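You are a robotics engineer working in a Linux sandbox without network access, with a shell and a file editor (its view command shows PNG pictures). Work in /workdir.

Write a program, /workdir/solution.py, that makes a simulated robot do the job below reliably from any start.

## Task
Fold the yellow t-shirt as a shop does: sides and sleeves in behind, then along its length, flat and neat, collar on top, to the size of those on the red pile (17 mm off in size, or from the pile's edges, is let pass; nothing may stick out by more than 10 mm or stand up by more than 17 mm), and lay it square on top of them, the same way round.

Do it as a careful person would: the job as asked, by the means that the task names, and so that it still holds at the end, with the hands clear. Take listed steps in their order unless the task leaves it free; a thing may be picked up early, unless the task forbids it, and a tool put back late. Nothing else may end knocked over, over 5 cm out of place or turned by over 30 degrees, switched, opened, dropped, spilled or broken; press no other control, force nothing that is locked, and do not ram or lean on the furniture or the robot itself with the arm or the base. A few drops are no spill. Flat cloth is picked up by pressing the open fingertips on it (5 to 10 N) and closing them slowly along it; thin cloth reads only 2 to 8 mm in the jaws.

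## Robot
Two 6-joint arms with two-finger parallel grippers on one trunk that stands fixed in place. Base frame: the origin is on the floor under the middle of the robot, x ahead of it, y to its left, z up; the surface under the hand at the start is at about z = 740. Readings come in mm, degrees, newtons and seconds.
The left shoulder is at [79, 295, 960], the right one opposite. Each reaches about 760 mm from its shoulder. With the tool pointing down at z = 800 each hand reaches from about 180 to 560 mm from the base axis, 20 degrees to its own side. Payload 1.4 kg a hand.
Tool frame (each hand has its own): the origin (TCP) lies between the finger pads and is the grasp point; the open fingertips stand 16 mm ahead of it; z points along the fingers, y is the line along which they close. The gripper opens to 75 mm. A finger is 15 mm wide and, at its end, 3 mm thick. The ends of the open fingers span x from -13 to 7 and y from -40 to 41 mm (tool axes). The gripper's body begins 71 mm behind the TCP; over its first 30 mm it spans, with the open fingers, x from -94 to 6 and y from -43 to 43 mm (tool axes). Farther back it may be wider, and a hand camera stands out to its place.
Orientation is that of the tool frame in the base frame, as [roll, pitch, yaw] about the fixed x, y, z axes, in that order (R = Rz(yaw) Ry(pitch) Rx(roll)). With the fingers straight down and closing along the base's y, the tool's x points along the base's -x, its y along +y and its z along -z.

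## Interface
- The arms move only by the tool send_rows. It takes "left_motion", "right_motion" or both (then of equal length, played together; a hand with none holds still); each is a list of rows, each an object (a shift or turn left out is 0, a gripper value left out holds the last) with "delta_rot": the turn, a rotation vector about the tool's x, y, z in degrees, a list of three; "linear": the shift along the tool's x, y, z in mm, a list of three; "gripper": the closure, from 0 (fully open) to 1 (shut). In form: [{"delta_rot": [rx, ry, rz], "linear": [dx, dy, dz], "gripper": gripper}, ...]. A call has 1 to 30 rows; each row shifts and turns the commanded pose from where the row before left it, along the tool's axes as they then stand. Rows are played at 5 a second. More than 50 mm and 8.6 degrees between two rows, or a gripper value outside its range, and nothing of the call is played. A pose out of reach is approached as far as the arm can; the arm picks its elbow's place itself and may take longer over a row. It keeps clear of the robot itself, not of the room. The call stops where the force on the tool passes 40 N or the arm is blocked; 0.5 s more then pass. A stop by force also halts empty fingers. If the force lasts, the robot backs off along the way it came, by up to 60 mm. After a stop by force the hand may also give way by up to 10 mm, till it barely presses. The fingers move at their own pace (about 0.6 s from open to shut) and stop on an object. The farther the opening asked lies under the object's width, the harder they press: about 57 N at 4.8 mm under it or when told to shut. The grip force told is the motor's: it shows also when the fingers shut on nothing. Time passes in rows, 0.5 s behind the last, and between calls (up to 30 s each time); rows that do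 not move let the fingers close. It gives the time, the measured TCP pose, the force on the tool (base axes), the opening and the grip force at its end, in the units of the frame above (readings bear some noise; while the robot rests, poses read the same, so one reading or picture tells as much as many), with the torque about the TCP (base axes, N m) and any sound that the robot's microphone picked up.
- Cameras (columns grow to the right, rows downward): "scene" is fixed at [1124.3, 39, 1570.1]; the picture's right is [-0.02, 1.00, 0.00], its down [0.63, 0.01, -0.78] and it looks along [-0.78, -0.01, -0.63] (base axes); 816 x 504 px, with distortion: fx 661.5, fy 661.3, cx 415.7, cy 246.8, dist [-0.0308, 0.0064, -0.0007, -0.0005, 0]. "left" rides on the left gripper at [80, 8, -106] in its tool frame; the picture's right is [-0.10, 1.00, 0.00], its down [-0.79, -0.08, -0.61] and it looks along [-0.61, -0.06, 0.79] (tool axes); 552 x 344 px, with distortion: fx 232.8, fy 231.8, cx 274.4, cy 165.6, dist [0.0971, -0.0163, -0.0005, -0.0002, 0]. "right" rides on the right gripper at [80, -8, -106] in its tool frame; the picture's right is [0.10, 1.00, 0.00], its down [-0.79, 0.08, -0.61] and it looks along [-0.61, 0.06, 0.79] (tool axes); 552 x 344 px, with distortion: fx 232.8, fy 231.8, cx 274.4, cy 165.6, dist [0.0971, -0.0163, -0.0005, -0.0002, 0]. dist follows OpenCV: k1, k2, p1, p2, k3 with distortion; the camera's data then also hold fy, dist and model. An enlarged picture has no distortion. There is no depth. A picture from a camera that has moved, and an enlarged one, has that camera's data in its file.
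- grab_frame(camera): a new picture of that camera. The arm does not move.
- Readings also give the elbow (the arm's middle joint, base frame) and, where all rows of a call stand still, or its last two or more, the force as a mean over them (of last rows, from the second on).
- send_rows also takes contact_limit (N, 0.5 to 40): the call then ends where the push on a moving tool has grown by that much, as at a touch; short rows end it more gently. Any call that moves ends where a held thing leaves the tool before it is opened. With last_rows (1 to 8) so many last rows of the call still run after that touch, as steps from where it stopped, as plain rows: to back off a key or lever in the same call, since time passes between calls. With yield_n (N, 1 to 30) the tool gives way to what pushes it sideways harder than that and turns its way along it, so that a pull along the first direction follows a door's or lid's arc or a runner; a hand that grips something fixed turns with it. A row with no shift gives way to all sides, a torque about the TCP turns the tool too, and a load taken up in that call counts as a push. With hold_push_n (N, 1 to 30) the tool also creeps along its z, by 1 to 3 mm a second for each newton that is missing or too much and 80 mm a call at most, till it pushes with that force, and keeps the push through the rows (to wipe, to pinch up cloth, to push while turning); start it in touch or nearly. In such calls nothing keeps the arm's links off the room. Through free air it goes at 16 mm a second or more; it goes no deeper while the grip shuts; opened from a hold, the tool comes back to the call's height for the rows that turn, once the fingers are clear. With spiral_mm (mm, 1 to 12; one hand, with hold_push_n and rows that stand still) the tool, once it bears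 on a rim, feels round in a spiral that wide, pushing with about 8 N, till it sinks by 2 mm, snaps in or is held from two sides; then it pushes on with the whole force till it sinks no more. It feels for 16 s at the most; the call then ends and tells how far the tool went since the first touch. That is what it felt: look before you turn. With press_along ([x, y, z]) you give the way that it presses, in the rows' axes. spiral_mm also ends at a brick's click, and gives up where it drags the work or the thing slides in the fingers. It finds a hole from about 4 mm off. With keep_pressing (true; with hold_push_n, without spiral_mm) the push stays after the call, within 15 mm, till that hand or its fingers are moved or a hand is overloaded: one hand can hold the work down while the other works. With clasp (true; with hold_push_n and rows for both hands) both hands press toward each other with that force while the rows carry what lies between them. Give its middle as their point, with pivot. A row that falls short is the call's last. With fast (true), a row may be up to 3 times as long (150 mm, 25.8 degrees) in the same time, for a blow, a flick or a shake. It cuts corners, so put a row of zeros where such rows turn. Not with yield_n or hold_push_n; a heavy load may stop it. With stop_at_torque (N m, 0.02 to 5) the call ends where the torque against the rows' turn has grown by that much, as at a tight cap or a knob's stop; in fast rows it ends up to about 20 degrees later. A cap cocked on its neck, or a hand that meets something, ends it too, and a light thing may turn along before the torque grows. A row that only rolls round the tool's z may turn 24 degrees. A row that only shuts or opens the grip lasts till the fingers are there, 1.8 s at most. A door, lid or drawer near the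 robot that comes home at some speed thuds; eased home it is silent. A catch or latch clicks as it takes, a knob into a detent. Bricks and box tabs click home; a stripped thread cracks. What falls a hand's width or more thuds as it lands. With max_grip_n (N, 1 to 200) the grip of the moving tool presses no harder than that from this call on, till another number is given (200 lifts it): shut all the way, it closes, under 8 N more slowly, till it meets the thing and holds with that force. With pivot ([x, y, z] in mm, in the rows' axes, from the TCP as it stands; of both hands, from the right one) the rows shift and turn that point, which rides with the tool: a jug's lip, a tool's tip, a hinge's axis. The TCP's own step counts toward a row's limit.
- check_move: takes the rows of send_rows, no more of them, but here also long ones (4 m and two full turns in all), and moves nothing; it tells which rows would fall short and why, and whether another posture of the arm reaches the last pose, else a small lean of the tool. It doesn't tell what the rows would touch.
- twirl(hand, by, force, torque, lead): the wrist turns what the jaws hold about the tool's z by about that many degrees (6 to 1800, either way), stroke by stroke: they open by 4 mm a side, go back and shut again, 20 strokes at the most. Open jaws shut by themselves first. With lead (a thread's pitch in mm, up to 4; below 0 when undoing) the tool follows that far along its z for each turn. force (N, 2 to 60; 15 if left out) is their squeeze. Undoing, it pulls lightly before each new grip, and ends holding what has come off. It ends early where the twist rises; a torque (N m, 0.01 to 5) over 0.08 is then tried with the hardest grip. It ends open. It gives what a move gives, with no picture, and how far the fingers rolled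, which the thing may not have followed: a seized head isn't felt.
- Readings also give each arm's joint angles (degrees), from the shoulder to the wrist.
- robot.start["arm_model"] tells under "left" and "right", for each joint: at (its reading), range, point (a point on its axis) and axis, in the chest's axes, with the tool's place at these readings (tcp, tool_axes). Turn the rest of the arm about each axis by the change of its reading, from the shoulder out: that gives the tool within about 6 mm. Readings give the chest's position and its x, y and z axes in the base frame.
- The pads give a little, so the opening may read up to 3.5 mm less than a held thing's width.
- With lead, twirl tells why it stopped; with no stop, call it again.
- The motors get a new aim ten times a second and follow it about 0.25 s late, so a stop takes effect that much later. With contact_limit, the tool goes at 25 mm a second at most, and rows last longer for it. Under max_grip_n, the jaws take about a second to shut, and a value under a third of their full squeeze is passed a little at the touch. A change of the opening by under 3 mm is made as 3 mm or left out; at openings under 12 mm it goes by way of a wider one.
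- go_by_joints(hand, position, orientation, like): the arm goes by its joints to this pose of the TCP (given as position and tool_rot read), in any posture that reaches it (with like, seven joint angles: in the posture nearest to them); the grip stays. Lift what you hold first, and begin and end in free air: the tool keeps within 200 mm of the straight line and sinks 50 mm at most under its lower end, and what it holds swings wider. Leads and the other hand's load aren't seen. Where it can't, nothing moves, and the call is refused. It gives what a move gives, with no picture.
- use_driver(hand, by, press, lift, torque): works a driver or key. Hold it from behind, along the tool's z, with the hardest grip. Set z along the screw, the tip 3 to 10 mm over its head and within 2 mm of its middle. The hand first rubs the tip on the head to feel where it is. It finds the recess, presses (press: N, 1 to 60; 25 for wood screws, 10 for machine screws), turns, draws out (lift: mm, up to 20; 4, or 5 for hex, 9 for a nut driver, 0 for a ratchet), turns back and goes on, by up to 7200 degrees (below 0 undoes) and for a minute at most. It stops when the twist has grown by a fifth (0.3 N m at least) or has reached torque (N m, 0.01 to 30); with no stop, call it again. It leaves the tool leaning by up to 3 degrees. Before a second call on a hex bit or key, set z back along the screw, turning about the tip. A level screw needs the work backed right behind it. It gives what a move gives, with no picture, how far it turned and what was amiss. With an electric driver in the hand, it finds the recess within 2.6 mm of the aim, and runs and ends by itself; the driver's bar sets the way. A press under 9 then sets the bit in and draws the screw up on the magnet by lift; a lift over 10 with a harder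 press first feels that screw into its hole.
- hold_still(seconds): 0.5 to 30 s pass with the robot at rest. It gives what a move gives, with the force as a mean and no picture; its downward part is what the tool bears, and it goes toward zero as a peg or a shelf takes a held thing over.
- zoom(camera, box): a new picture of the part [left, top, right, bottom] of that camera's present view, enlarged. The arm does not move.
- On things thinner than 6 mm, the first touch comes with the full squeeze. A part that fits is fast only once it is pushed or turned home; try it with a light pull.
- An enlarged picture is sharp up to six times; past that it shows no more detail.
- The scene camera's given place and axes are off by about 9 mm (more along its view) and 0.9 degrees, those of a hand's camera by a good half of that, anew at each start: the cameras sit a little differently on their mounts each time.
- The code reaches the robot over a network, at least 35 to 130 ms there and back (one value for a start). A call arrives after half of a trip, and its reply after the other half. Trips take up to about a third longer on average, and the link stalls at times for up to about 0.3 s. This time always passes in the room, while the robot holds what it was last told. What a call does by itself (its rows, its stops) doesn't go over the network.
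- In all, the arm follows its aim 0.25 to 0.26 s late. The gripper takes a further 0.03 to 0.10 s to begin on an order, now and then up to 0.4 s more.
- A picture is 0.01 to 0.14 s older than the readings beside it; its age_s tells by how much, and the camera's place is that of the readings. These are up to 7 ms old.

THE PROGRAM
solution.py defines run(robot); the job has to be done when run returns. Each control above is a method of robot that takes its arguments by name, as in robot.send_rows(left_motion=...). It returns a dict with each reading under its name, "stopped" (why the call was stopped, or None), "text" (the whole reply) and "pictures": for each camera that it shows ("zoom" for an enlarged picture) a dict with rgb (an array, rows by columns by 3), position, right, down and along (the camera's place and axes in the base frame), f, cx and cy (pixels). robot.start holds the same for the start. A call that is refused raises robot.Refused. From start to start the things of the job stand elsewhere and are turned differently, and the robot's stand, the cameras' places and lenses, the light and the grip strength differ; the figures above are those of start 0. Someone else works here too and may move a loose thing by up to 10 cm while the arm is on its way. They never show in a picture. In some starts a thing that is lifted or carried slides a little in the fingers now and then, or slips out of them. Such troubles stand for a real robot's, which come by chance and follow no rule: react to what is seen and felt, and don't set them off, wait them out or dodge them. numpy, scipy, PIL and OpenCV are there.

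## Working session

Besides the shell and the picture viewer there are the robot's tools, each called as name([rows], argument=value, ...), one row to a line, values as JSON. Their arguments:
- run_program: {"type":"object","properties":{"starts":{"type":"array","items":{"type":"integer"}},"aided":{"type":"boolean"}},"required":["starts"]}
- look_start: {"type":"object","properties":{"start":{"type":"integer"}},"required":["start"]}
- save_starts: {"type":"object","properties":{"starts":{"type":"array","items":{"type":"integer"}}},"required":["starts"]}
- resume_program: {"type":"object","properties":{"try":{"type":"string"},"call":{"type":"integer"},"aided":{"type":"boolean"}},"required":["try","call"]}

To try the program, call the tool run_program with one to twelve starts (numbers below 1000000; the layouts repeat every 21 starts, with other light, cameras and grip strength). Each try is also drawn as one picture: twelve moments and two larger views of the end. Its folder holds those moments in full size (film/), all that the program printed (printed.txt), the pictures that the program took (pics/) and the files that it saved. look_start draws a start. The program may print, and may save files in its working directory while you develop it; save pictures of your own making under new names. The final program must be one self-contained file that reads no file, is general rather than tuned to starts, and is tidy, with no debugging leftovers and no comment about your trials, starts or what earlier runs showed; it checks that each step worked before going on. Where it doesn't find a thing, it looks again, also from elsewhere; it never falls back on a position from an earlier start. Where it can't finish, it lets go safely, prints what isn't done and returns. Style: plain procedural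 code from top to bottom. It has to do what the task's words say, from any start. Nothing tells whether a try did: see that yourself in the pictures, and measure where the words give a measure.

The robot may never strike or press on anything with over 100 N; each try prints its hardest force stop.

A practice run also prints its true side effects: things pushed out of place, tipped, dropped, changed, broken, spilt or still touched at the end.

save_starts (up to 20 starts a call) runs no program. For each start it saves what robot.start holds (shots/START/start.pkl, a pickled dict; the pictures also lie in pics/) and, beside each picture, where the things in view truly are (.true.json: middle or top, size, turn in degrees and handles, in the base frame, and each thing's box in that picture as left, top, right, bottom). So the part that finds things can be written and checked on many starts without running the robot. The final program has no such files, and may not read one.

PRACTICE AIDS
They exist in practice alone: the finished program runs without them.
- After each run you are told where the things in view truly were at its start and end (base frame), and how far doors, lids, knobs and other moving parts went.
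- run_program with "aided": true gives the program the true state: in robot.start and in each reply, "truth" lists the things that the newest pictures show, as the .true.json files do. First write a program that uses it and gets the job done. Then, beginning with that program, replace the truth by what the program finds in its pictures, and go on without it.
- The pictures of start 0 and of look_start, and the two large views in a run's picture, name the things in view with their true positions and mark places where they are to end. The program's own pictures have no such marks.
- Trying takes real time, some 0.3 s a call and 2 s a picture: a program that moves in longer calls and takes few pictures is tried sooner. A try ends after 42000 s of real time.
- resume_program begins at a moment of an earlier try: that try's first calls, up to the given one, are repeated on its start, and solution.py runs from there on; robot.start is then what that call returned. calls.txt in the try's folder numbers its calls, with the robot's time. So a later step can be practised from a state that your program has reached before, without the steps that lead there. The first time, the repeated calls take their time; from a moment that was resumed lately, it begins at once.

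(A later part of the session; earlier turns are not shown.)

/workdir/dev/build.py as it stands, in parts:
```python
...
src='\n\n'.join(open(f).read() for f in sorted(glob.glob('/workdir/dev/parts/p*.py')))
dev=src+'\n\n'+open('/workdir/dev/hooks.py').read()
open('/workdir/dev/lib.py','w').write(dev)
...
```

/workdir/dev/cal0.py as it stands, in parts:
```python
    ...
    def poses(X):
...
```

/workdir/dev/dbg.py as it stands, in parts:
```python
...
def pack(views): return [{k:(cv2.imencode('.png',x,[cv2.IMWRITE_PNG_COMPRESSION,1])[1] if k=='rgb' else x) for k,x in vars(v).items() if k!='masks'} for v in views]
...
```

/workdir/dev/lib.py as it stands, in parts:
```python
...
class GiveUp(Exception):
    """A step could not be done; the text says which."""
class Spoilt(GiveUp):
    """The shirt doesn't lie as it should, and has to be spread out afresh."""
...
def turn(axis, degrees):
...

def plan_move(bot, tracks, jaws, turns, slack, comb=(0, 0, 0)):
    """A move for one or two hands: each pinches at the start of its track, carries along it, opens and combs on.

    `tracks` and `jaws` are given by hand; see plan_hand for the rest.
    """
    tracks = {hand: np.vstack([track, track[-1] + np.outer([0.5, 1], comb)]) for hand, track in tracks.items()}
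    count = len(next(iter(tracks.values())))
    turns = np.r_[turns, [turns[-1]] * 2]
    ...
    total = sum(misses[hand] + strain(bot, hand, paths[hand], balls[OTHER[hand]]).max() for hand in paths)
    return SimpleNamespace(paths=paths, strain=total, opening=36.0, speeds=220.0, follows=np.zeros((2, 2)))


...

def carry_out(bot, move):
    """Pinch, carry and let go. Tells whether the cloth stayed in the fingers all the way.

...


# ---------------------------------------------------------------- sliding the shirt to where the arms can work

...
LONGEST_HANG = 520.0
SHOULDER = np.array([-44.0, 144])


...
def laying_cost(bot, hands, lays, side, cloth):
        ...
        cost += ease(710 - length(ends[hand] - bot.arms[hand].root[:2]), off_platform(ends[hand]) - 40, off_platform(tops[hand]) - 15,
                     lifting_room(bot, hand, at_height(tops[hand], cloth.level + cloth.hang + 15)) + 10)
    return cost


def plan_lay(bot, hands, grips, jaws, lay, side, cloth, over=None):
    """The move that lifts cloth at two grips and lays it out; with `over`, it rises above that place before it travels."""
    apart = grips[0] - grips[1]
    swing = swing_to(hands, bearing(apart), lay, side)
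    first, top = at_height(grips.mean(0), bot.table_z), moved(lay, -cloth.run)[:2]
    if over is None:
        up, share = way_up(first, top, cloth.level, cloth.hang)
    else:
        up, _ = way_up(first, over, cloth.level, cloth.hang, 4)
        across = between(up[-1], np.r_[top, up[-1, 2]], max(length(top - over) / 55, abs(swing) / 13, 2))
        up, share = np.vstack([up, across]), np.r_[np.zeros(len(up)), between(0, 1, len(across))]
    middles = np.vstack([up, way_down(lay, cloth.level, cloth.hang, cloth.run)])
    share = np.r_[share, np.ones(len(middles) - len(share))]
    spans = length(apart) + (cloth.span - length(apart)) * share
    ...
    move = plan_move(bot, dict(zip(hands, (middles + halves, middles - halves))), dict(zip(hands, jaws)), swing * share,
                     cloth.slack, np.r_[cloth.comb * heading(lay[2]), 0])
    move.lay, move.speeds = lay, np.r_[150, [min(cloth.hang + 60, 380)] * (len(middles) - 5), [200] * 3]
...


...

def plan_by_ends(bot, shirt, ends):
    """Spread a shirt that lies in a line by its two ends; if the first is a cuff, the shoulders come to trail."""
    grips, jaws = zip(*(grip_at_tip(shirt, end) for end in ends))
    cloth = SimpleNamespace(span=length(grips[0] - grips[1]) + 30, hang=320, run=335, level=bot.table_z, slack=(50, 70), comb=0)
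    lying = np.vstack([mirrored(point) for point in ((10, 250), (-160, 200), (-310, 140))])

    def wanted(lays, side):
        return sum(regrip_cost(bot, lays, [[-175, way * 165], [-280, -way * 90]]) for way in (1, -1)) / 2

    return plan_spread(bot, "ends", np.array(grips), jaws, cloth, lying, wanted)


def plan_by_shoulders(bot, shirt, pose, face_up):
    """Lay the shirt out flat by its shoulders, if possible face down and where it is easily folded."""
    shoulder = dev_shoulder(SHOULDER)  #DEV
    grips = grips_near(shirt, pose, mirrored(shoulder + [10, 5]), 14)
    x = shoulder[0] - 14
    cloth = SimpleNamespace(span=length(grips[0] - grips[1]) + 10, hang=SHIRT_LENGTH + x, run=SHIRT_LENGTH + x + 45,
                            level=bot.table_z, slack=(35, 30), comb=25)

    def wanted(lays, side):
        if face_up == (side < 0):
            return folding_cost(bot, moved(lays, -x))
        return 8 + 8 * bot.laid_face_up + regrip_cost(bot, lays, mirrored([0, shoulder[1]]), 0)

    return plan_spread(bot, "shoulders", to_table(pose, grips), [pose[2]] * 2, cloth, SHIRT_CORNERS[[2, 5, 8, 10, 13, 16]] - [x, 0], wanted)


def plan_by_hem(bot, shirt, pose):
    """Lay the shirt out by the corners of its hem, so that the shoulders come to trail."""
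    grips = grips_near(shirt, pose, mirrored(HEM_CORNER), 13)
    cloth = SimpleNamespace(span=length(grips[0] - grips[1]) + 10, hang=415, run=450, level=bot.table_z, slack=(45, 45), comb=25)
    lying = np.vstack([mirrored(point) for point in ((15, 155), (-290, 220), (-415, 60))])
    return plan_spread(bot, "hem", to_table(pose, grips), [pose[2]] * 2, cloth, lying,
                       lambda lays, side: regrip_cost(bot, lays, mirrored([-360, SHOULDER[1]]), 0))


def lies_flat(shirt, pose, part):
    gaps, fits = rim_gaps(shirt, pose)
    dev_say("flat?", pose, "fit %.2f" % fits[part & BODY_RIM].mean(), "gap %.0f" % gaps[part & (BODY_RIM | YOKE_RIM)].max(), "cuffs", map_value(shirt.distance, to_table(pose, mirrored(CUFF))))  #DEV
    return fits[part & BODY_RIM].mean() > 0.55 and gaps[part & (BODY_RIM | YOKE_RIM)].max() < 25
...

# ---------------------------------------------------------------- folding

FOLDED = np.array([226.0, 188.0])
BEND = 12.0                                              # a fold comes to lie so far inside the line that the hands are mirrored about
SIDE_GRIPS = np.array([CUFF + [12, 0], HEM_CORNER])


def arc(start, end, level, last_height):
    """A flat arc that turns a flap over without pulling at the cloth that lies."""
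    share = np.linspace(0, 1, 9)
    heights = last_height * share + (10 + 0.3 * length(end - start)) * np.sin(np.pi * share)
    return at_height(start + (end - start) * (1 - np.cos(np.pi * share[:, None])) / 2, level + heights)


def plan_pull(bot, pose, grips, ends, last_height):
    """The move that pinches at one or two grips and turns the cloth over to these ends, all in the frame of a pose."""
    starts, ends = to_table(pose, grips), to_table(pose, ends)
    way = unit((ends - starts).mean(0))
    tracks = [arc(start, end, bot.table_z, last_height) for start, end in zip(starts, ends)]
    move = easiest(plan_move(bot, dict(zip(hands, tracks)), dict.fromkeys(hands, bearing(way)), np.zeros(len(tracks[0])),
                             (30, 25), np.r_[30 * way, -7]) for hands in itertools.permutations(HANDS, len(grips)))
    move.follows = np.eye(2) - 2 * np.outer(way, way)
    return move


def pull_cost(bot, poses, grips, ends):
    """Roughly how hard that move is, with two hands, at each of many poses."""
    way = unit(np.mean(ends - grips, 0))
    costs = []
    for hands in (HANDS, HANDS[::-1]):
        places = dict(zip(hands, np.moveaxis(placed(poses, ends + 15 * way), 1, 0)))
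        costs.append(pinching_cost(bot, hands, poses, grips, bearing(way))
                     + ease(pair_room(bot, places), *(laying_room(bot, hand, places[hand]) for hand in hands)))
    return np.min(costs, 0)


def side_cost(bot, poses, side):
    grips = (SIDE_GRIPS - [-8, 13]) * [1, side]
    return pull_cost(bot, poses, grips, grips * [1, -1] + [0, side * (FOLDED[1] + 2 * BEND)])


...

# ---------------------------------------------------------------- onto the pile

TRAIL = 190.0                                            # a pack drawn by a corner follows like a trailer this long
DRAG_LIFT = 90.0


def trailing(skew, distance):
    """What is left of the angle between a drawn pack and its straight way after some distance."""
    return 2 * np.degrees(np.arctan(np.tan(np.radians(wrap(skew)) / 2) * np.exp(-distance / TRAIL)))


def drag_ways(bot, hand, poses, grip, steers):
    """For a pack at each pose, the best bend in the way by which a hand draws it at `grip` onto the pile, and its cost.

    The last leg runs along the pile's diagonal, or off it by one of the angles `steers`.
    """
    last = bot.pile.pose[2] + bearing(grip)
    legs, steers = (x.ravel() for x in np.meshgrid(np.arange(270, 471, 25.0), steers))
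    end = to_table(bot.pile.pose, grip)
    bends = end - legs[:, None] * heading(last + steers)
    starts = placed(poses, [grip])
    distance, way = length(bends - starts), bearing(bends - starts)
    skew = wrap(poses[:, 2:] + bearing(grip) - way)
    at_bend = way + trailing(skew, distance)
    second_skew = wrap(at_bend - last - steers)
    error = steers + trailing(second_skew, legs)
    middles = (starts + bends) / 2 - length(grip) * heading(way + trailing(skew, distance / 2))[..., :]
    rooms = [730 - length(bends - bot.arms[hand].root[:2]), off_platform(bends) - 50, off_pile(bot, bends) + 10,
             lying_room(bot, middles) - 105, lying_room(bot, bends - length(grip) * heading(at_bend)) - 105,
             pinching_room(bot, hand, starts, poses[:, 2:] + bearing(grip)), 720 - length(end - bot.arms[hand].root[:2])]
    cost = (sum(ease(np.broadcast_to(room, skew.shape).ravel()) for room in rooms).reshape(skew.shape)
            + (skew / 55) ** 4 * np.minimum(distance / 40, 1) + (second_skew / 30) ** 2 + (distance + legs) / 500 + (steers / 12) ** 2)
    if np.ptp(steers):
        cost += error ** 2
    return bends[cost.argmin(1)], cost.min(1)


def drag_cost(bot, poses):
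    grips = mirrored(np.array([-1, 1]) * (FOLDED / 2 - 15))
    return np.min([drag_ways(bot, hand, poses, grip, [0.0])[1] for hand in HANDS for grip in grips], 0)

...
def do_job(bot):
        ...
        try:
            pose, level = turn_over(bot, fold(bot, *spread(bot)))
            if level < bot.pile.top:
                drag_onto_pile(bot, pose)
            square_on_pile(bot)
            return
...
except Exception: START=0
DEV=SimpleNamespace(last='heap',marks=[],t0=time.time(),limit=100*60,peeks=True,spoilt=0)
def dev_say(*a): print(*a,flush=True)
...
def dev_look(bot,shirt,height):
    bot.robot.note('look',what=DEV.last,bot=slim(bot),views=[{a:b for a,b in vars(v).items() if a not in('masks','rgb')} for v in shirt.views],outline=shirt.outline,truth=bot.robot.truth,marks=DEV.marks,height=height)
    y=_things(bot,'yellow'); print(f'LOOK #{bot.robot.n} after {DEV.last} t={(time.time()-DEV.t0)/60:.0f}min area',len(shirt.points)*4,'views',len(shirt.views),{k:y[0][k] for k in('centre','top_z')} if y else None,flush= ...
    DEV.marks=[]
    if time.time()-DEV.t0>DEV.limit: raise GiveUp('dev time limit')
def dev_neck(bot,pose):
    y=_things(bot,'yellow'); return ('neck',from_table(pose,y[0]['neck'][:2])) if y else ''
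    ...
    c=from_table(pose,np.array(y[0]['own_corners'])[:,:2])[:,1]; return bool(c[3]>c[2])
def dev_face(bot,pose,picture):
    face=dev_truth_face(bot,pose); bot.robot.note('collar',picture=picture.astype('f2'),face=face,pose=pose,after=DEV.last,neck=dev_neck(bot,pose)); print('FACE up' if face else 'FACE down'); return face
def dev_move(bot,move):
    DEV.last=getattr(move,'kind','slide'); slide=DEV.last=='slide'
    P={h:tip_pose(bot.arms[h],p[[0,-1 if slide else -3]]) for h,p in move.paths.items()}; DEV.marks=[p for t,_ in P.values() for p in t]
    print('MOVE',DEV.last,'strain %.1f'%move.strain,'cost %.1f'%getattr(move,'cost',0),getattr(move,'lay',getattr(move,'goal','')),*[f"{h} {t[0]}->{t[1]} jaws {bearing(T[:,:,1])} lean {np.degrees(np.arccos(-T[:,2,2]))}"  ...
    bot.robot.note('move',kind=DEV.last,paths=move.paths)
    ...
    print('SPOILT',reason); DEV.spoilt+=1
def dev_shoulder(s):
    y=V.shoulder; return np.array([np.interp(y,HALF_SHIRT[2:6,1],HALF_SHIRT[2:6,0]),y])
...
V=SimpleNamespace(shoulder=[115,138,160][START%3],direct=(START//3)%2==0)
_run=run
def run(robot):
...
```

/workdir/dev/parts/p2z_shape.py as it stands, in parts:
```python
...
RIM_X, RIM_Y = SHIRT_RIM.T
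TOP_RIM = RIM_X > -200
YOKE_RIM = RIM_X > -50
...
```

```bash
cd /workdir/dev; python3 - <<'EOF'
def sub(f,a,b):
    s=open(f).read(); assert s.count(a)==1,(f,a,s.count(a)); open(f,'w').write(s.replace(a,b))
def between(f,a,b,new):
    s=open(f).read(); i=s.index(a); j=s.index(b,i) if b else len(s); open(f,'w').write(s[:i]+new+s[j:])
f='parts/p3_hands.py'
sub(f,'''def plan_move(bot, tracks, jaws, turns, slack, comb=(0, 0, 0)):''','''def plan_move(bot, tracks, jaws, turns, slack, combs=None):''')
sub(f,'''    `tracks` and `jaws` are given by hand; see plan_hand for the rest.
    """
    tracks = {hand: np.vstack([track, track[-1] + np.outer([0.5, 1], comb)]) for hand, track in tracks.items()}
''','''    `tracks`, `jaws` and `combs` are given by hand; see plan_hand for the rest.
    """
    tracks = {hand: np.vstack([track, track[-1] + np.outer([0.5, 1], combs[hand] if combs else np.zeros(3))])
              for hand, track in tracks.items()}
''')
sub(f,'''speeds=220.0, follows=np.zeros((2, 2)))''','''speeds=220.0, follows=np.zeros((2, 2)), trim=None)''')
between(f,'def carry_out','# ---------------------------------------------------------------- sliding','''def onto_marks(bot, marks):
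    """The shifts that bring the hands to their marks."""
    return {hand: np.clip(mark - tip_now(bot, hand), -15, 15) for hand, mark in marks.items()}


def carry_out(bot, move):
    """Pinch, carry and let go. Tells whether the cloth stayed in the fingers all the way.

    Where a hand has pinched a little off its mark, its track ends off by the matrix `move.follows` times as much.
    Before the hands let go, `move.trim(bot, marks)`, if given, tells how they still have to shift.
    """
    dev_move(bot, move)  #DEV
    if not pinch(bot, move):
        dev_note(bot, "missed", move)  #DEV
        let_go(bot, {hand: [] for hand in move.paths})
        return False
    dev_note(bot, "got", move)  #DEV
    paths = {}
    for hand, path in move.paths.items():
        off = (tip_now(bot, hand) - tip_pose(bot.arms[hand], path[0])[0])[:2]
        paths[hand] = shifted(bot, hand, path[1:], at_height(between(off, move.follows @ off, len(path) - 1), 0))
    marks = {hand: tip_pose(bot.arms[hand], path[-3])[0] for hand, path in paths.items()}
    done = (play(bot, {hand: path[:-2] for hand, path in paths.items()}, speed=move.speeds)
            and all(holding(bot, hand) for hand in paths))
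    dev_note(bot, "laid" if done else "lost", move)  #DEV
    if not done and any(holding(bot, hand) for hand in paths):
        regain_aim(bot)
        reached = sum(length(tip_pose(bot.arms[hand], path[:-3])[0] - tip_now(bot, hand)) for hand, path in paths.items()).argmin()
        play(bot, {hand: path[reached + 1:-2] for hand, path in paths.items()})
    for _ in range(2 if done and move.trim else 0):
        shifts = move.trim(bot, marks)
        dev_say("   trim", shifts, {h: tip_now(bot, h) - m for h, m in marks.items()})  #DEV
        trimmed = {hand: shifted(bot, hand, path[-3:], shifts[hand]) for hand, path in paths.items()}
        balls = [arm_balls(bot.arms[hand], trimmed.get(hand, PARKED)) for hand in HANDS]
        if max(length(shift) for shift in shifts.values()) < 6 or room_between(*balls).min() < 12:
            break
        paths = trimmed
        if not play(bot, {hand: path[:1] for hand, path in paths.items()}, speed=110):
            break
    dev_trimmed(bot, move, marks, done)  #DEV
    let_go(bot, {hand: path[-2:] if done else [] for hand, path in paths.items()})
    return done


''')

f='parts/p4_spread.py'
sub(f,'''SHOULDER = np.array([-44.0, 144])
''','')
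sub(f,'''def plan_lay(bot, hands, grips, jaws, lay, side, cloth, over=None):
    """The move that lifts cloth at two grips and lays it out; with `over`, it rises above that place before it travels."""
    apart = grips[0] - grips[1]
    swing = swing_to(hands, bearing(apart), lay, side)
    first, top = at_height(grips.mean(0), bot.table_z), moved(lay, -cloth.run)[:2]
    if over is None:
        up, share = way_up(first, top, cloth.level, cloth.hang)
    else:
        up, _ = way_up(first, over, cloth.level, cloth.hang, 4)
        across = between(up[-1], np.r_[top, up[-1, 2]], max(length(top - over) / 55, abs(swing) / 13, 2))
        up, share = np.vstack([up, across]), np.r_[np.zeros(len(up)), between(0, 1, len(across))]
    middles = np.vstack([up, way_down(lay, cloth.level, cloth.hang, cloth.run)])
''','''def plan_lay(bot, hands, grips, jaws, lay, side, cloth):
    """The move that lifts cloth at two grips and lays it out."""
    apart = grips[0] - grips[1]
    swing = swing_to(hands, bearing(apart), lay, side)
    up, share = way_up(at_height(grips.mean(0), bot.table_z), moved(lay, -cloth.run)[:2], bot.table_z, cloth.hang)
    middles = np.vstack([up, way_down(lay, bot.table_z, cloth.hang, cloth.run)])
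''')
sub(f,'''cloth.slack, np.r_[cloth.comb * heading(lay[2]), 0])''','''cloth.slack, dict.fromkeys(hands, np.r_[cloth.comb * heading(lay[2]), 0]))''')
sub(f,'''at_height(tops[hand], cloth.level + cloth.hang + 15)''','''at_height(tops[hand], bot.table_z + cloth.hang + 15)''')
between(f,'def plan_by_ends',None,'''def plan_by_ends(bot, shirt, ends):
    """Spread a shirt that lies in a line by its two ends; if the first is a cuff, the shoulders come to trail."""
    grips, jaws = zip(*(grip_at_tip(shirt, end) for end in ends))
    cloth = SimpleNamespace(span=max(length(grips[0] - grips[1]) + 30, 450), hang=320, run=335, slack=(50, 70), comb=0)
    lying = np.vstack([mirrored(point) for point in ((10, 250), (-160, 200), (-310, 140))])

    def wanted(lays, side):
        return sum(regrip_cost(bot, lays, [[-175, way * 165], [-280, -way * 90]]) for way in (1, -1)) / 2

    return plan_spread(bot, "ends", np.array(grips), jaws, cloth, lying, wanted)


def shoulder_grips(shirt, pose, farthest):
    """Two places just inside the shoulders, as far from the collar as both run on unfolded, and that distance."""
    steps, facing = np.arange(4, farthest // 4 + 3), outward(shirt.outline, 3)
    runs = [(length(shirt.outline - to_table(pose, [0, side * 53])).argmin() + side * steps) % len(facing) for side in (1, -1)]
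    unfolded = np.all([np.abs(side * wrap(facing[run] - pose[2]) - 33) < 32 for side, run in zip((1, -1), runs)], 0)
    last = max(np.cumprod(unfolded | (steps < 6)).sum() - 3, 0)
    return np.array([shirt.outline[run[last]] - 14 * heading(facing[run[last]]) for run in runs]), 4.0 * steps[last]


def plan_by_shoulders(bot, shirt, pose, face_up, lays_done):
    """Lay the shirt out flat by its shoulders, if possible face down and where it is easily folded."""
    grips, distance = shoulder_grips(shirt, pose, dev_farthest(80 if face_up else 108, face_up))  #DEV
    x, y = -13 - 0.42 * distance, 47 + 0.9 * distance
    dev_say("shoulders at", x, y, from_table(pose, grips))  #DEV
    cloth = SimpleNamespace(span=max(2 * y, length(grips[0] - grips[1])) + 8, hang=SHIRT_LENGTH + x, run=SHIRT_LENGTH + x + 45,
                            slack=(35, 30), comb=25)

    def wanted(lays, side):
        if face_up == (side < 0):
            return folding_cost(bot, moved(lays, -x))
        return 8 + 8 * lays_done + regrip_cost(bot, lays, mirrored([0, 125]), 0)

    return plan_spread(bot, "shoulders", grips, [pose[2]] * 2, cloth, LYING_RIM - [x, 0], wanted)


def plan_by_hem(bot, shirt, pose):
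    """Lay the shirt out by the corners of its hem, so that the shoulders come to trail."""
    grips = grips_near(shirt, pose, mirrored(HEM_CORNER), 13)
    cloth = SimpleNamespace(span=max(length(grips[0] - grips[1]), 280) + 10, hang=415, run=450, slack=(45, 45), comb=25)
    lying = np.vstack([mirrored(point) for point in ((15, 155), (-130, 160), (-270, 220), (-350, 170), (-420, 60))])
    return plan_spread(bot, "hem", to_table(pose, grips), [pose[2]] * 2, cloth, lying,
                       lambda lays, side: regrip_cost(bot, lays, mirrored([-370, 125]), 0))


def plan_line(bot, shirt, last):
    """The move that draws the shirt out by a cuff, or else by the sharpest tip that a hand can reach."""
    out_of_reach = np.maximum(25 - np.max([pinching_room(bot, hand, shirt.outline) for hand in HANDS], 0), 0)
    cost = cloth_around(shirt, 40) + out_of_reach / 100
    if last and last.kind == "line":
        cost += 0.001 * from_table(last.lay, shirt.outline)[:, 0]
    else:
        cuff = to_table(match_rim(shirt, CUFF_RIM)[0], HALF_SHIRT[5:7])
        cost += 0.004 * length(shirt.outline[:, None] - cuff).min(1)
    return plan_draw_out(bot, *grip_at_tip(shirt, shirt.outline[cost.argmin()]))


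def flat_pose(shirt, pose, part, leeway):
    """The pose of a shirt near the given one if this part of its body and shoulders lies flat; else None."""
    pose, _ = match_rim(shirt, BODY_RIM & part, pose[2] + np.arange(-36, 37, 3.0))
    gaps = rim_gaps(shirt, pose)[0]
    dev_say("flat?", pose, "gaps body %.0f yoke %.0f" % (gaps[part & BODY_RIM].max(), gaps[part & (RIM_X > -30)].max()))  #DEV
    return pose if gaps[part & (BODY_RIM | (RIM_X > -30))].max() < 15 + leeway else None


def sleeve_tip(shirt, pose, side):
    """The middle of the outermost part of a sleeve, in the shirt's frame."""
    x, y = from_table(pose, shirt.points).T * [[1], [side]]
    reach = np.max(y, where=x > -270, initial=0)
    return np.array([np.mean(x[(x > -270) & (y > reach - 35)]), side * reach])


def ready_pose(shirt, yoke, leeway):
    """The pose of a shirt, with its neck at `yoke`, that lies flat enough to be folded; else None."""
    pose = flat_pose(shirt, yoke, True, leeway)
    if pose is None or length(pose[:2] - yoke[:2]) > 22 + leeway:
        return None
    dev_say("sleeves", [sleeve_tip(shirt, pose, side) for side in (1, -1)], "neck", from_table(pose, yoke[:2]))  #DEV
    return pose if min(side * sleeve_tip(shirt, pose, side)[1] for side in (1, -1)) > 172 - 2 * leeway else None


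def spread(bot):
    """Work on the shirt till it lies flat and face down; gives it and its pose."""
    shirt, last, lays = find_shirt(bot, None, 8), None, []
    for _ in range(30):
        move, done = None, lays.count("shoulders")
        if len(shirt.points) * CELL ** 2 > 65000:
            yoke = find_yoke(shirt, moved(last.lay, -415)[:2] if last and last.kind == "hem" else None)
            if yoke is not None:
                face_up = shows_front(bot, shirt, yoke)
                pose = None if face_up else ready_pose(shirt, yoke, 3 * max(done - 1, 0))
                if pose is not None:
                    return shirt, pose
                move = done < 4 and plan_by_shoulders(bot, shirt, yoke, face_up, done)
            if not move and done < 4 and lays[-2:] != ["hem"] * 2:
                hem = find_hem(shirt)
                move = hem is not None and plan_by_hem(bot, shirt, hem)
        if not move and last and last.kind == "line":
            along = from_table(last.lay, shirt.outline)[:, 0]
            move = np.ptp(along) > 360 and plan_by_ends(bot, shirt, [tip_near(shirt, shirt.outline[i], 25) for i in (along.argmax(), along.argmin())])
        move = move or plan_line(bot, shirt, last)
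        if not move:
            raise GiveUp("the shirt is not spread out: no hand can lift it")
        last = move if carry_out(bot, move) else None
        lays = [] if move.kind == "line" else lays + [move.kind]
        shirt = find_shirt(bot, move.lying if last else np.vstack([move.lying, shirt.outline[::20]]))
    raise GiveUp("the shirt is not spread out")
''')
sub('parts/p2z_shape.py','''TOP_RIM =''','''LYING_RIM = np.vstack([mirrored(point) for point in (*HALF_SHIRT[[2, 3, 5, 8]], (-230, 205), (-330, HALF_WIDTH), (-SHIRT_LENGTH, 50))])
TOP_RIM =''')

open('parts/p5_fold.py','w').write('''# ---------------------------------------------------------------- folding

FOLDED = np.array([224.0, 186.0])
STRIP = np.array([SHIRT_LENGTH, FOLDED[1]])
SIDE_GRIPS = np.array([[-140.0, 190], [-420, 145]])       # about where a sleeve and the hem are pinched
SIDE_SLACK = np.array([48.0, 32])                        # so much of the flap goes into its bend, there
SHOULDER_GRIPS = mirrored([SHIRT_LENGTH / 2 - 32, 78])   # from the middle of the strip


def arc(start, end, level, last_height):
    """A flat arc that turns a flap over without pulling at the cloth that lies."""
    share = np.linspace(0, 1, 9)
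    heights = last_height * share + (10 + 0.3 * length(end - start)) * np.sin(np.pi * share)
    return at_height(start + (end - start) * (1 - np.cos(np.pi * share[:, None])) / 2, level + heights)


def plan_pull(bot, pose, grips, ends, last_height, combs):
    """The move that pinches at two grips and turns the cloth over to these ends, all in the frame of a pose.

    Each of `combs` tells how far the opened fingers go on and up, to lay the flap's edge flat.
    """
    starts, ends = to_table(pose, grips), to_table(pose, ends)
    way = unit((ends - starts).mean(0))
    tracks = [arc(start, end, bot.table_z, last_height) for start, end in zip(starts, ends)]
    move = easiest(plan_move(bot, dict(zip(hands, tracks)), dict.fromkeys(hands, bearing(way)), np.zeros(len(tracks[0])), (30, 25),
                             {hand: np.r_[on * way, up] for hand, (on, up) in zip(hands, combs)}) for hands in (HANDS, HANDS[::-1]))
    move.follows = np.eye(2) - 2 * np.outer(way, way)
    return move


def pull_cost(bot, poses, grips, ends):
    """Roughly how hard that move is at each of many poses."""
    way = unit(np.mean(ends - grips, 0))
    costs = []
    for hands in (HANDS, HANDS[::-1]):
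        places = dict(zip(hands, np.moveaxis(placed(poses, ends + 20 * way), 1, 0)))
        costs.append(pinching_cost(bot, hands, poses, grips, bearing(way))
                     + ease(pair_room(bot, places), *(laying_room(bot, hand, places[hand]) for hand in hands)))
    return np.min(costs, 0)


def side_cost(bot, poses, side):
    ends = SIDE_GRIPS * [1, -1] + np.outer(FOLDED[1] + SIDE_SLACK - 15, [0, 1])
    return pull_cost(bot, poses, SIDE_GRIPS * [1, side], ends * [1, side])


def collar_ends(grips, strip_length):
    """Where grips at the shoulders of the strip, given from its middle, go when it is folded along its length."""
    return grips * [-1, 1] + [strip_length - 2 * (FOLDED[0] - 2), 0]


def pack_after(strips):
    """The poses of the pack that strips with their middles at these poses give."""
    return moved(strips, SHIRT_LENGTH / 2 - 1.5 * FOLDED[0] - 5, 0, 180)


def length_cost(bot, strips):
    """Roughly how hard it is to fold strips at these poses along their length and to draw the pack onto the pile."""
    cost = pull_cost(bot, strips, SHOULDER_GRIPS, collar_ends(SHOULDER_GRIPS, SHIRT_LENGTH))
    packs = pack_after(strips)
    cost += ease(lying_room(bot, placed(packs, corners_of(FOLDED))))
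    likely = (cost < 14) & (np.abs(wrap(packs[:, 2] - bot.pile.pose[2])) < 70)
    tows = np.full(len(strips), 30.0)
    tows[likely] = tow_cost(bot, packs[likely])
    return cost + tows


def strip_price(bot, poses):
    """What it adds to the work that the shirt lies at these poses when its sides are in; it can be slid, at a price."""
    return np.minimum(0.4 * length_cost(bot, moved(poses, -SHIRT_LENGTH / 2)), 2.5 + np.abs(wrap(poses[:, 2] - bot.pile.pose[2] - 180)) / 70)


def folding_cost(bot, poses):
    """How hard it is to fold a shirt that lies flat at these poses."""
    sides = [side_cost(bot, poses, side) for side in (1, -1)]
    return np.minimum(*sides) + 0.6 * np.minimum(np.maximum(*sides), 4) + strip_price(bot, poses)


def folded_edge(shirt, pose, side):
    """The straight edge on one side of a shirt, as the pose of its point beside the collar."""
    x, y = from_table(pose, shirt.outline).T
    on_edge = (side * y > 20) & (x > 25 - SHIRT_LENGTH) & (x < -45)
    if on_edge.sum() > 40:
        slope, offset = np.polyfit(x[on_edge], y[on_edge], 1)
        dev_say("edge", side, "at collar %.0f hem %.0f" % (side * offset, side * (offset - 430 * slope)), "rough %.1f" % np.abs(y[on_edge] - slope * x[on_edge] - offset).max())  #DEV
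        if np.std(y[on_edge] - slope * x[on_edge]) < 8 and abs(slope) < 0.1 and abs(side * (offset - 100 * slope) - FOLDED[1] / 2) < 25:
            return moved(pose, 0, offset, np.degrees(np.arctan(slope)))
    raise Spoilt("a side is not folded in straight")


def edge_beyond(bot, views, line, side):
    """By some views, how far an edge of the cloth that faces to one side lies beyond a line: at the hem and at the collar."""
    grid = np.moveaxis(np.mgrid[15 - SHIRT_LENGTH:-40:8, -45:75], 0, -1)
    places = at_height(to_table(line, grid * [1, side]), bot.table_z + 7).astype(np.float32)
    points = []
    for view in views:
        bare, yellow, _ = np.moveaxis(seen_at(bot, view, view.masks, places) > 127, -1, 0)
        points.append(grid[:, :-14][yellow[:, :-14] & ~yellow[:, 1:-13] & bare[:, 6:-8] & bare[:, 14:]])
    x, y = np.vstack(points).T
    dev_edge(bot, side, x, y)  #DEV
    if len(x) < 8:
        return None
    return least_squares(lambda ends: np.r_[(np.interp(x, [-SHIRT_LENGTH, 0], ends) - y) / 5, np.diff(ends) / 15],
                         [np.median(y)] * 2, loss="cauchy").x


def onto_line(bot, marks, line, side, other_edge):
    """The shifts of the hands, still holding a side's flap, that roll its fold onto a line."""
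    views = [snap(bot, hand) for hand in marks]
    beyond = edge_beyond(bot, views, line, side)
    if beyond is None:
        return {hand: mark - tip_now(bot, hand) - np.r_[12 * side * heading(line[2] + 90), 0] for hand, mark in marks.items()}
    opposite = None if other_edge is None else edge_beyond(bot, views, other_edge, -side)
    dev_say("   beyond", beyond, "opposite", opposite)  #DEV
    beyond = beyond + (0 if opposite is None else np.clip(opposite.mean(), -20, 20))
    pulls = {hand: 2 * np.interp(from_table(line, mark[:2])[0], [-SHIRT_LENGTH, 0], beyond) for hand, mark in marks.items()}
    return {hand: np.r_[-side * np.clip(pull, -20, 40) * heading(line[2] + 90), 0] for hand, pull in pulls.items()}


def find_unfolded(bot, pose, folded_side):
    """Look at a shirt that should lie flat near a pose, but for one folded side (0 for none)."""
    shirt = find_shirt(bot, to_table(pose, SHIRT_CORNERS), 5)
    pose = flat_pose(shirt, pose, RIM_Y * folded_side < 55, 13)
    if pose is None:
        raise Spoilt("the shirt no longer lies flat")
    return shirt, pose


def find_folded(bot, pose, size, height):
    """Look at a shirt that should lie folded to about this size near a pose."""
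    shirt = find_shirt(bot, to_table(pose, corners_of(size + 40)), height)
    pose, seen = measure_folded(shirt, pose[2])
    dev_folded(bot, shirt, pose, seen)  #DEV
    if np.abs(seen - size).max() > 45:
        raise Spoilt("the shirt is not folded to its size")
    return shirt, pose, seen


def try_move(bot, shirt, pose, cost_at, plan_at):
    """Do the move that `plan_at` plans, or else slide the shirt to where it is easier.

    Tells whether the move was done (None after a slide), and gives the pose at which the shirt is to be looked for.
    """
    move = plan_at(pose)
    dev_say("try at", pose, "strain %.1f" % move.strain, "rough %.1f" % cost_at(pose[None])[0])  #DEV
    if move.strain > EASY or cost_at(pose[None])[0] > EASY + 3:
        goal = make_way(bot, shirt, pose, cost_at, plan_at, move.strain)
        if goal is not None:
            return None, goal
        if move.strain > 4 * EASY:
            raise Spoilt("the shirt is not folded: the arms can't reach round it")
    return carry_out(bot, move), pose


def fold_side(bot, shirt, pose, side, folded_side):
    """Fold one side in with its sleeve; gives the pose at which the shirt then lies."""
    misses = 0
    for _ in range(8):
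        other_edge = folded_edge(shirt, pose, folded_side) if folded_side else None
        line = moved(other_edge, 0, side * FOLDED[1], side * 0.7) if folded_side else moved(pose, 0, side * FOLDED[1] / 2)
        grips = grips_near(shirt, pose, np.array([sleeve_tip(shirt, pose, side), HEM_CORNER * [1, side]]), 13 + 3 * misses)
        ends = from_table(pose, to_table(line, from_table(line, to_table(pose, grips)) * [1, -1] + np.outer(SIDE_SLACK, [0, side])))

        def cost_at(poses):
            return pull_cost(bot, poses, grips, ends) + (strip_price(bot, poses) if folded_side else 0.4 * np.minimum(side_cost(bot, poses, -side), 4))

        def plan_at(pose):
            move = plan_pull(bot, pose, grips, ends, 22, [(25, 8), (25, -3)])
            move.kind, move.opening = "side", 26 + 5 * misses
            move.trim = lambda bot, marks: onto_line(bot, marks, line, side, other_edge)
            dev_line(line, side)  #DEV
            return move

        done, pose = try_move(bot, shirt, pose, cost_at, plan_at)
        if done:
            return pose
        misses += done is not None
        shirt, pose = find_unfolded(bot, pose, folded_side)
    raise Spoilt("a side is not folded in")


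def fold_length(bot, pose):
    """Fold the collar end of the long strip, whose middle is near this pose, over its hem; gives the pose of the pack."""
    misses = 0
    for _ in range(8):
        shirt, pose, size = find_folded(bot, pose, STRIP, 7)
        grips = grips_near(shirt, pose, mirrored(size / 2 - [12, 0]), 15 + 3 * misses)

        def plan_at(pose):
            move = plan_pull(bot, pose, grips, collar_ends(grips, size[0]), 28, [(28, -6)] * 2)
            move.kind, move.opening, move.trim = "length", 32 + 4 * misses, onto_marks
            move.strain += min(tow_cost(bot, pack_after(pose[None]))[0], 30)
            return move

        done, pose = try_move(bot, shirt, pose, lambda poses: length_cost(bot, poses), plan_at)
        if done:
            return pack_after(pose)
        misses += done is not None
    raise Spoilt("the shirt is not folded along its length")


def fold(bot, shirt, pose):
    """Fold a shirt that lies flat and face down; gives the pose of the pack, which has the collar on top."""
    first = min((1, -1), key=lambda side: side_cost(bot, pose[None], side)[0])
    pose = fold_side(bot, shirt, pose, first, 0)
    shirt, pose = find_unfolded(bot, pose, first)
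    pose = fold_side(bot, shirt, pose, -first, first)
    return fold_length(bot, moved(pose, -SHIRT_LENGTH / 2))
''')

open('parts/p6_pile.py','w').write('''# ---------------------------------------------------------------- onto the pile

TOW_LIFT = 90.0
# Places on the pack's rim by which it can be drawn, in halves of its size, each with a cost.
TOW_GRIPS = [([-1, 1], 0), ([-1, -1], 0), ([-1, 0], 2), ([-0.45, 1], 2.5), ([-0.45, -1], 2.5), ([0, 1], 3), ([0, -1], 3)]


def trailing(grip, skew, distance):
    """What is left of the angle between a pack that is drawn at a grip, like a trailer, and its straight way after some distance."""
    wheelbase = length(grip) + 90 ** 2 / length(grip)
    return 2 * np.degrees(np.arctan(np.tan(np.radians(wrap(skew)) / 2) * np.exp(-distance / wheelbase)))


def tow_ways(bot, hand, poses, grip, fineness):
    """For a pack at each pose, the best bend in the way by which a hand draws it at `grip` onto the pile, and its cost."""
    last, end = bot.pile.pose[2] + bearing(grip), to_table(bot.pile.pose, grip)
    legs, steers = (x.ravel() for x in np.meshgrid(np.arange(210, 451, 40 / fineness), np.arange(-24, 25, 6 / fineness)))
    bends = end - legs[:, None] * heading(last + steers)
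    common = (ease(730 - length(bends - bot.arms[hand].root[:2])) + ease(off_platform(bends) - 50) + ease(off_pile(bot, bends) + 10)
              + ease(720 - length(end - bot.arms[hand].root[:2])[None]) + legs / 500 + (steers / 15) ** 2)
    bends, legs, steers, common = (x[common <= max(8, common.min())] for x in (bends, legs, steers, common))
    starts = placed(poses, [grip])
    distance, way = length(bends - starts), bearing(bends - starts)
    skew = wrap(poses[:, 2:] + bearing(grip) - way)
    at_bend = way + trailing(grip, skew, distance)
    second_skew = wrap(at_bend - last - steers)
    error = steers + trailing(grip, second_skew, legs)
    middles = [(starts + bends) / 2 - length(grip) * heading(way + trailing(grip, skew, distance / 2)), bends - length(grip) * heading(at_bend)]
    cost = (common + sum(ease(lying_room(bot, middle).ravel() - 90) for middle in middles).reshape(skew.shape)
            + ease(pinching_room(bot, hand, starts, poses[:, 2:] + bearing(grip)))[:, None]
            + (skew / 55) ** 4 * np.minimum(distance / 40, 1) + (second_skew / 35) ** 2 + distance / 500 + (error / (1 + 3 / fineness)) ** 2)
    return bends[cost.argmin(1)], cost.min(1)


def tow_cost(bot, poses):
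    return np.min([tow_ways(bot, hand, poses, (FOLDED / 2 - 15) * place, 1)[1] + extra for hand in HANDS for place, extra in TOW_GRIPS], 0)


def plan_tow(bot, pose, hand, grip):
    """The move by which a hand draws the pack at a grip up onto the pile, its front lifted clear of the pile's edge."""
    (bend,), (cost,) = tow_ways(bot, hand, pose[None], grip, 4)
    start, first = to_table(pose, grip), pose[2] + bearing(grip)
    end = to_table(bot.pile.pose, grip - 4 * unit(grip))
    leg, total = length(end - bend), length(end - bend) + length(bend - start)
    lifts = TOW_LIFT * np.array([0.95, 0.7, 0.4, 0])
    to_go = np.r_[total, np.linspace(total - 10, 52, int(total / 45)), lifts ** 2 / (lifts + 130)]
    places = np.stack([np.interp(to_go, [0, leg, total], x) for x in zip(end, bend, start)], 1)
    heights = np.interp(to_go, [52, 160, 300, 380], [bot.pile.top + TOW_LIFT, bot.pile.top + 63, bot.pile.top + 30, bot.table_z + 45])
    heights[:2], heights[-4:] = bot.table_z + np.array([0, 25]), bot.pile.top + 14 + 0.85 * lifts
    angles = [first]
    for step in np.diff(places, axis=0):
        skew = wrap(angles[-1] - bearing(step))
        angles.append(angles[-1] + trailing(grip, skew, length(step)) - skew)
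    move = plan_move(bot, {hand: at_height(places, heights)}, {hand: first}, np.array(angles) - first, (25, 8))
    move.kind, move.strain, move.speeds, move.trim = "tow", move.strain + cost, 240, onto_marks
    move.follows = turn(2, bot.pile.pose[2] - pose[2])[:2, :2]
    move.dev = dict(grip=grip, bend=bend, cost=cost, skew=wrap(first - bearing(bend - start)), err=wrap(angles[-1] - bearing(grip) - bot.pile.pose[2]))  #DEV
    return move


def tow_onto_pile(bot, pose):
    for misses in range(4):
        shirt, pose, size = find_folded(bot, pose, FOLDED, 12)
        find_pile(bot, to_table(bot.pile.pose, corners_of(bot.pile.size + 40)))
        grips = grips_near(shirt, pose, np.array([size / 2 * place for place, _ in TOW_GRIPS]), 15 + 3 * misses)
        options = sorted((tow_ways(bot, hand, pose[None], grip, 4)[1][0] + extra, hand, i)
                         for hand in HANDS for i, (grip, (_, extra)) in enumerate(zip(grips, TOW_GRIPS)))
        moves = [plan_tow(bot, pose, hand, grips[i]) for _, hand, i in options[:3]]
        move = moves[np.argmin([move.strain + TOW_GRIPS[i][1] for move, (_, _, i) in zip(moves, options)])]
        if move.strain > UNFIT - 3:
            break
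        if carry_out(bot, move):
            return
    raise Spoilt("the folded shirt is not on the pile")


def plan_nudge(bot, shirt, pose, size):
    """The short pull at its rim that brings the pack most nearly square on the pile; None if none helps."""
    corners = corners_of(size)
    wanted = from_table(pose, to_table(bot.pile.pose, corners)) - corners
    pulls = np.mgrid[-70:71:2, -70:71:2].reshape(2, -1).T.astype(float)
    options = []
    places = np.array([place for place, _ in TOW_GRIPS] + [[0.5, 1], [0.5, -1], [0.75, 0]])
    for grip in grips_near(shirt, pose, size / 2 * places, 17):
        turns = (grip[0] * pulls[:, 1] - grip[1] * pulls[:, 0]) / (85 ** 2 + length(grip) ** 2)
        left = wanted - pulls[:, None] - turns[:, None, None] * ((corners - grip)[:, ::-1] * [-1, 1])
        errors = np.sqrt((left ** 2).sum(-1).mean(1)) + 1000 * (unit(pulls) @ unit(grip) < 0.2)
        best = errors.argmin()
        options.append((errors[best] + 2 * (grip[0] > 70), grip, pulls[best], np.degrees(turns[best])))
    for error, grip, pull, swing in sorted(options, key=lambda option: option[0]):
        if error < 0.8 * np.sqrt((wanted ** 2).sum(1).mean()) and off_pile(bot, to_table(pose, grip)) < -10:
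            start, end = to_table(pose, [grip, grip + pull])
            share = np.array([0, 0, 0.3, 0.7, 1, 1])
            track = at_height(start + share[:, None] * (end - start), bot.pile.top + np.array([0, 16, 24, 24, 20, 14]))
            move = easiest(plan_move(bot, {hand: track}, {hand: pose[2] + bearing(grip)}, swing * share, (35, 10)) for hand in HANDS)
            move.kind, move.follows, move.speeds, move.trim = "nudge", np.eye(2), 120, onto_marks
            dev_say("nudge", grip, pull, "swing %.1f" % swing, "left %.1f" % error, "strain %.1f" % move.strain)  #DEV
            if move.strain < 2 * EASY:
                return move


def square_on_pile(bot):
    """Nudge the pack till it lies square on the pile; gives by how much its edges are still off."""
    for attempt in range(4):
        shirt, pose, size = find_folded(bot, bot.pile.pose, FOLDED, 54)
        off = np.abs(from_table(bot.pile.pose, to_table(pose, corners_of(size))) - corners_of(size)).max()
        dev_say("ON PILE", from_table(bot.pile.pose, pose[:2]), "turn %.1f" % wrap(pose[2] - bot.pile.pose[2]), "size", size, "off %.1f" % off)  #DEV
        move = off > 8 and attempt < 3 and plan_nudge(bot, shirt, pose, size)
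        if not move:
            return off
        carry_out(bot, move)
''')
sub('parts/p7_run.py','''            pose, level = turn_over(bot, fold(bot, *spread(bot)))
            if level < bot.pile.top:
                drag_onto_pile(bot, pose)
''','''            tow_onto_pile(bot, fold(bot, *spread(bot)))
''')

f='hooks.py'
between(f,'def dev_face','def dev_move','''def dev_face(bot,pose,picture,score):
    face=dev_truth_face(bot,pose); bot.robot.note('collar',picture=picture.astype('f2'),face=face,pose=pose,after=DEV.last,neck=dev_neck(bot,pose)); print('FACE truly','up' if face else 'down','score %.3f'%score,'WRONG' if face!=(score>0.042) else '',dev_neck(bot,pose))
def dev_edge(bot,side,x,y):
    bins=[(a,(x>=a)&(x<a+80)) for a in range(-420,-30,80)]; print('   edge pts',side,len(x),' '.join(f'{a+40}:{np.median(y[m]):.0f}({m.sum()})' for a,m in bins if m.any()))
def dev_line(line,side): DEV.line=line,side
def dev_trimmed(bot,move,marks,done):
    if done and move.trim:
        if move.kind=='side': move.trim(bot,marks); DEV.check=DEV.line
        print('   trimmed',{h:tip_now(bot,h)-m for h,m in marks.items()})
''')
sub(f,'''    DEV.marks=[]
''','''    DEV.marks=[]
    if getattr(DEV,'check',None): print('   after release',edge_beyond(bot,shirt.views[1:],*DEV.check)); DEV.check=None
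''')
sub(f,'''for h,(t,T) in P.items()],flush=True)''','''for h,(t,T) in P.items()],getattr(move,'dev',''),flush=True)''')
between(f,'def dev_shoulder','_run=run','''def dev_farthest(d,face_up): return d if face_up else V.far
V=SimpleNamespace(far=[108,140][START%2])
''')
sub(f,'limit=100*60','limit=130*60')
sub(f,"{k:y[0][k] for k in('centre','top_z')} if y else None,","{k:y[0][k] for k in('centre','top_z')} if y else None,[t['centre'] for t in _things(bot,'red')] if height>40 else '',")
EOF
python3 build.py; cat > t_new.py <<'EOF'
from sets import *
import lib
lib.dev_say=lambda *a:None
S=getset('016')
for s in S:
    if s['what'].split()[0] in('side','slide','length','nudge','turn'): continue
    sh=blob(s['outline'])
    if len(sh.points)*4<65000: continue
    t=s['truth']; n=np.array(t['neck'][:2]); e,_=find_neck(sh)
    y=find_yoke(sh,n if s['what']=='hem' else None); o=f"{tag(s):22s} A{len(sh.points)*4//1000:4d} e{e:.1f} "
    if y is not None:
        g,d=shoulder_grips(sh,y,140)
        pose,_=match_rim(sh,BODY_RIM,y[2]+np.arange(-36,37,3.)); gaps=rim_gaps(sh,pose)[0]
        o+=f"yoke {'+' if length(from_table(y,n)-[-15,0])<25 else 'FALSE'} d{d:.0f} gaps {gaps[BODY_RIM].max():.0f} {gaps[RIM_X>-30].max():.0f} neck {length(pose[:2]-y[:2]):.0f} sl {sleeve_tip(sh,pose,1)[1]:.0f} {-sleeve_tip(sh,pose,-1)[1]:.0f} {'READY' if ready_pose(sh,y,0) is not None else ''}"
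    else:
        h=find_hem(sh); hc=np.array(t['own_corners'])[:2,:2]
        if h is not None: c=to_table(h,mirrored(HEM_CORNER)); o+='hem '+('+' if min(length(c-hc).max(),length(c[::-1]-hc).max())<40 else 'FALSE')
    print(o,flush=True)
EOF
./py t_new.py
```

```text
0#140 ends             A  65 e2.4 
0#164 ends             A  84 e0.6 yoke + d124 gaps 194 194 neck 260 sl 154 158 
0#178 shoulders missed A  81 e1.1 yoke + d136 gaps 199 199 neck 254 sl 148 158 
0#236 ends             A  78 e2.1 
0#251 shoulders        A 104 e3.2 
2#80 ends              A  83 e3.0 hem +
2#110 ends             A  83 e1.3 yoke + d92 gaps 237 4 neck 5 sl 246 209 
2#125 shoulders        A 111 e3.5 hem +
2#137 hem              A 132 e1.0 yoke + d140 gaps 13 11 neck 3 sl 202 208 READY
2#178 ends             A  87 e3.2 
2#223 ends             A  76 e2.8 hem +
2#238 hem              A 133 e0.7 yoke + d140 gaps 8 13 neck 1 sl 210 197 READY
2#255 shoulders        A 127 e4.1 hem +
2#267 hem              A 130 e0.7 yoke + d84 gaps 5 9 neck 3 sl 157 196 
4#80 ends              A  83 e1.9 yoke + d96 gaps 230 17 neck 6 sl 179 247 
4#98 shoulders         A 123 e1.0 yoke + d100 gaps 42 42 neck 50 sl 171 238 
4#112 hem              A 117 e1.9 yoke + d40 gaps 25 25 neck 9 sl 141 187 
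4#151 ends             A 111 e3.9 hem FALSE
4#163 hem              A 114 e1.6 yoke + d16 gaps 29 44 neck 15 sl 214 139 
4#229 ends             A 110 e0.7 yoke + d140 gaps 170 6 neck 4 sl 242 232 
4#244 shoulders        A 136 e1.4 yoke + d28 gaps 5 5 neck 4 sl 200 198 READY
5#92 ends              A  87 e2.3 hem FALSE
5#116 ends             A 116 e2.2 hem +
5#128 hem              A 123 e1.2 yoke + d104 gaps 26 9 neck 0 sl 209 150 
5#164 ends             A  73 e1.7 
5#191 ends             A  89 e0.5 yoke + d140 gaps 151 151 neck 300 sl 51 249 
5#206 shoulders        A 134 e0.9 yoke + d140 gaps 12 12 neck 15 sl 224 226 READY
5#224 sleeve           A 128 e0.6 yoke + d140 gaps 24 24 neck 22 sl 229 220 
5#239 sleeve           A 134 e0.8 yoke + d140 gaps 29 29 neck 33 sl 226 242 
6#71 line              A  72 e3.4 
6#86 ends              A  89 e1.0 yoke + d104 gaps 165 165 neck 288 sl 205 106 
6#101 shoulders        A 127 e1.0 yoke + d120 gaps 16 5 neck 2 sl 164 199 
6#114 sleeve missed    A 128 e1.2 yoke + d124 gaps 17 7 neck 5 sl 165 199 
6#128 sleeve           A 130 e1.0 yoke + d124 gaps 21 12 neck 11 sl 167 230 
7#119 ends             A 113 e0.9 yoke + d140 gaps 163 16 neck 7 sl 232 256 
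7#134 shoulders        A 122 e3.3 
7#151 shoulders        A 139 e0.9 yoke + d112 gaps 7 4 neck 12 sl 184 240 READY
7#165 sleeve           A 125 e1.3 yoke + d120 gaps 69 69 neck 75 sl 196 226 
7#179 hem              A 147 e0.5 yoke + d140 gaps 6 -1 neck 3 sl 247 239 READY
7#202 shoulders        A 138 e1.1 yoke + d140 gaps 9 2 neck 3 sl 204 220 READY
7#216 sleeve           A 127 e1.3 yoke + d140 gaps 66 66 neck 65 sl 223 231 
7#231 hem              A 140 e0.6 yoke + d140 gaps 7 -1 neck 3 sl 217 207 READY
7#247 shoulders        A 122 e2.8 
7#271 ends             A  83 e3.1 hem FALSE
8#71 line              A  73 e3.6 
8#86 ends              A  82 e0.6 yoke + d48 gaps 206 206 neck 284 sl 113 161 
8#104 shoulders        A 112 e3.3 hem +
8#116 hem              A 122 e1.5 yoke + d140 gaps 23 26 neck 11 sl 171 164 
8#155 ends             A 104 e3.3 hem +
8#170 hem              A 126 e0.9 yoke + d100 gaps 10 12 neck 1 sl 166 170 
8#212 ends             A  73 e2.1 
8#230 shoulders        A 112 e2.7 hem +
8#242 hem              A 133 e0.6 yoke + d132 gaps 7 8 neck 3 sl 187 202 READY
9#92 ends              A  86 e4.0 hem +
9#143 ends             A  78 e0.9 yoke + d140 gaps 207 207 neck 279 sl 92 159 
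9#164 shoulders        A 122 e0.7 yoke + d96 gaps 39 13 neck 7 sl 186 162 
9#188 ends             A 100 e0.6 yoke + d140 gaps 204 3 neck 4 sl 238 247 
9#203 shoulders        A 116 e1.5 yoke + d128 gaps 45 18 neck 24 sl 191 162 
10#83 ends             A  78 e0.9 yoke + d140 gaps 247 4 neck 6 sl 195 239 
10#100 shoulders       A 135 e0.7 yoke + d140 gaps 10 10 neck 13 sl 206 199 READY
10#115 sleeve          A 118 e0.9 yoke + d140 gaps 76 76 neck 90 sl 199 183 
10#133 shoulders       A 138 e0.7 yoke + d140 gaps 7 4 neck 3 sl 196 214 READY
10#148 sleeve lost     A 128 e0.7 yoke + d68 gaps 61 61 neck 64 sl 225 214 
10#163 hem             A 136 e0.6 yoke + d128 gaps 4 4 neck 3 sl 194 193 READY
10#177 sleeve          A 138 e0.7 yoke + d132 gaps 10 10 neck 6 sl 207 209 READY
10#192 sleeve          A 138 e0.7 yoke + d136 gaps 11 11 neck 11 sl 213 208 READY
12#68 ends             A  86 e2.8 
12#83 shoulders        A  90 e3.2 
12#113 ends            A  77 e1.4 yoke + d80 gaps 231 20 neck 110 sl 244 164 
12#131 shoulders       A 129 e0.7 yoke + d108 gaps 16 16 neck 20 sl 193 158 
12#146 sleeve          A 107 e1.0 yoke + d116 gaps 90 90 neck 103 sl 177 179 
12#164 shoulders       A 122 e0.7 yoke + d84 gaps 24 8 neck 9 sl 153 163 
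12#179 sleeve          A 109 e1.3 yoke + d84 gaps 70 70 neck 79 sl 152 167 
12#197 shoulders       A 116 e0.9 yoke + d72 gaps 58 12 neck 12 sl 151 170 
12#263 ends            A  84 e2.8 yoke + d16 gaps 223 22 neck 54 sl 134 268 
16#86 ends             A  92 e0.6 yoke + d128 gaps 210 6 neck 3 sl 172 250 
16#164 ends            A 101 e3.0 yoke + d16 gaps 193 32 neck 5 sl 252 239 
16#209 ends            A 107 e3.7 hem +
16#221 hem             A 140 e0.7 yoke + d140 gaps 21 6 neck 11 sl 213 205 
16#241 shoulders       A 139 e2.3 
16#256 shoulders       A 137 e1.5 yoke + d140 gaps 16 16 neck 16 sl 222 202 
16#273 sleeve missed   A 129 e2.0 hem +
20#107 line            A  71 e2.7 
20#122 shoulders       A  99 e1.7 
20#161 ends            A 101 e1.3 yoke + d140 gaps 169 169 neck 236 sl 162 164 
20#179 shoulders       A 134 e1.0 yoke + d136 gaps 12 15 neck 8 sl 195 235 READY
20#193 sleeve missed   A 133 e0.8 yoke + d140 gaps 20 21 neck 29 sl 217 223 
20#208 sleeve          A 137 e1.0 yoke + d140 gaps 19 20 neck 13 sl 234 237 
```

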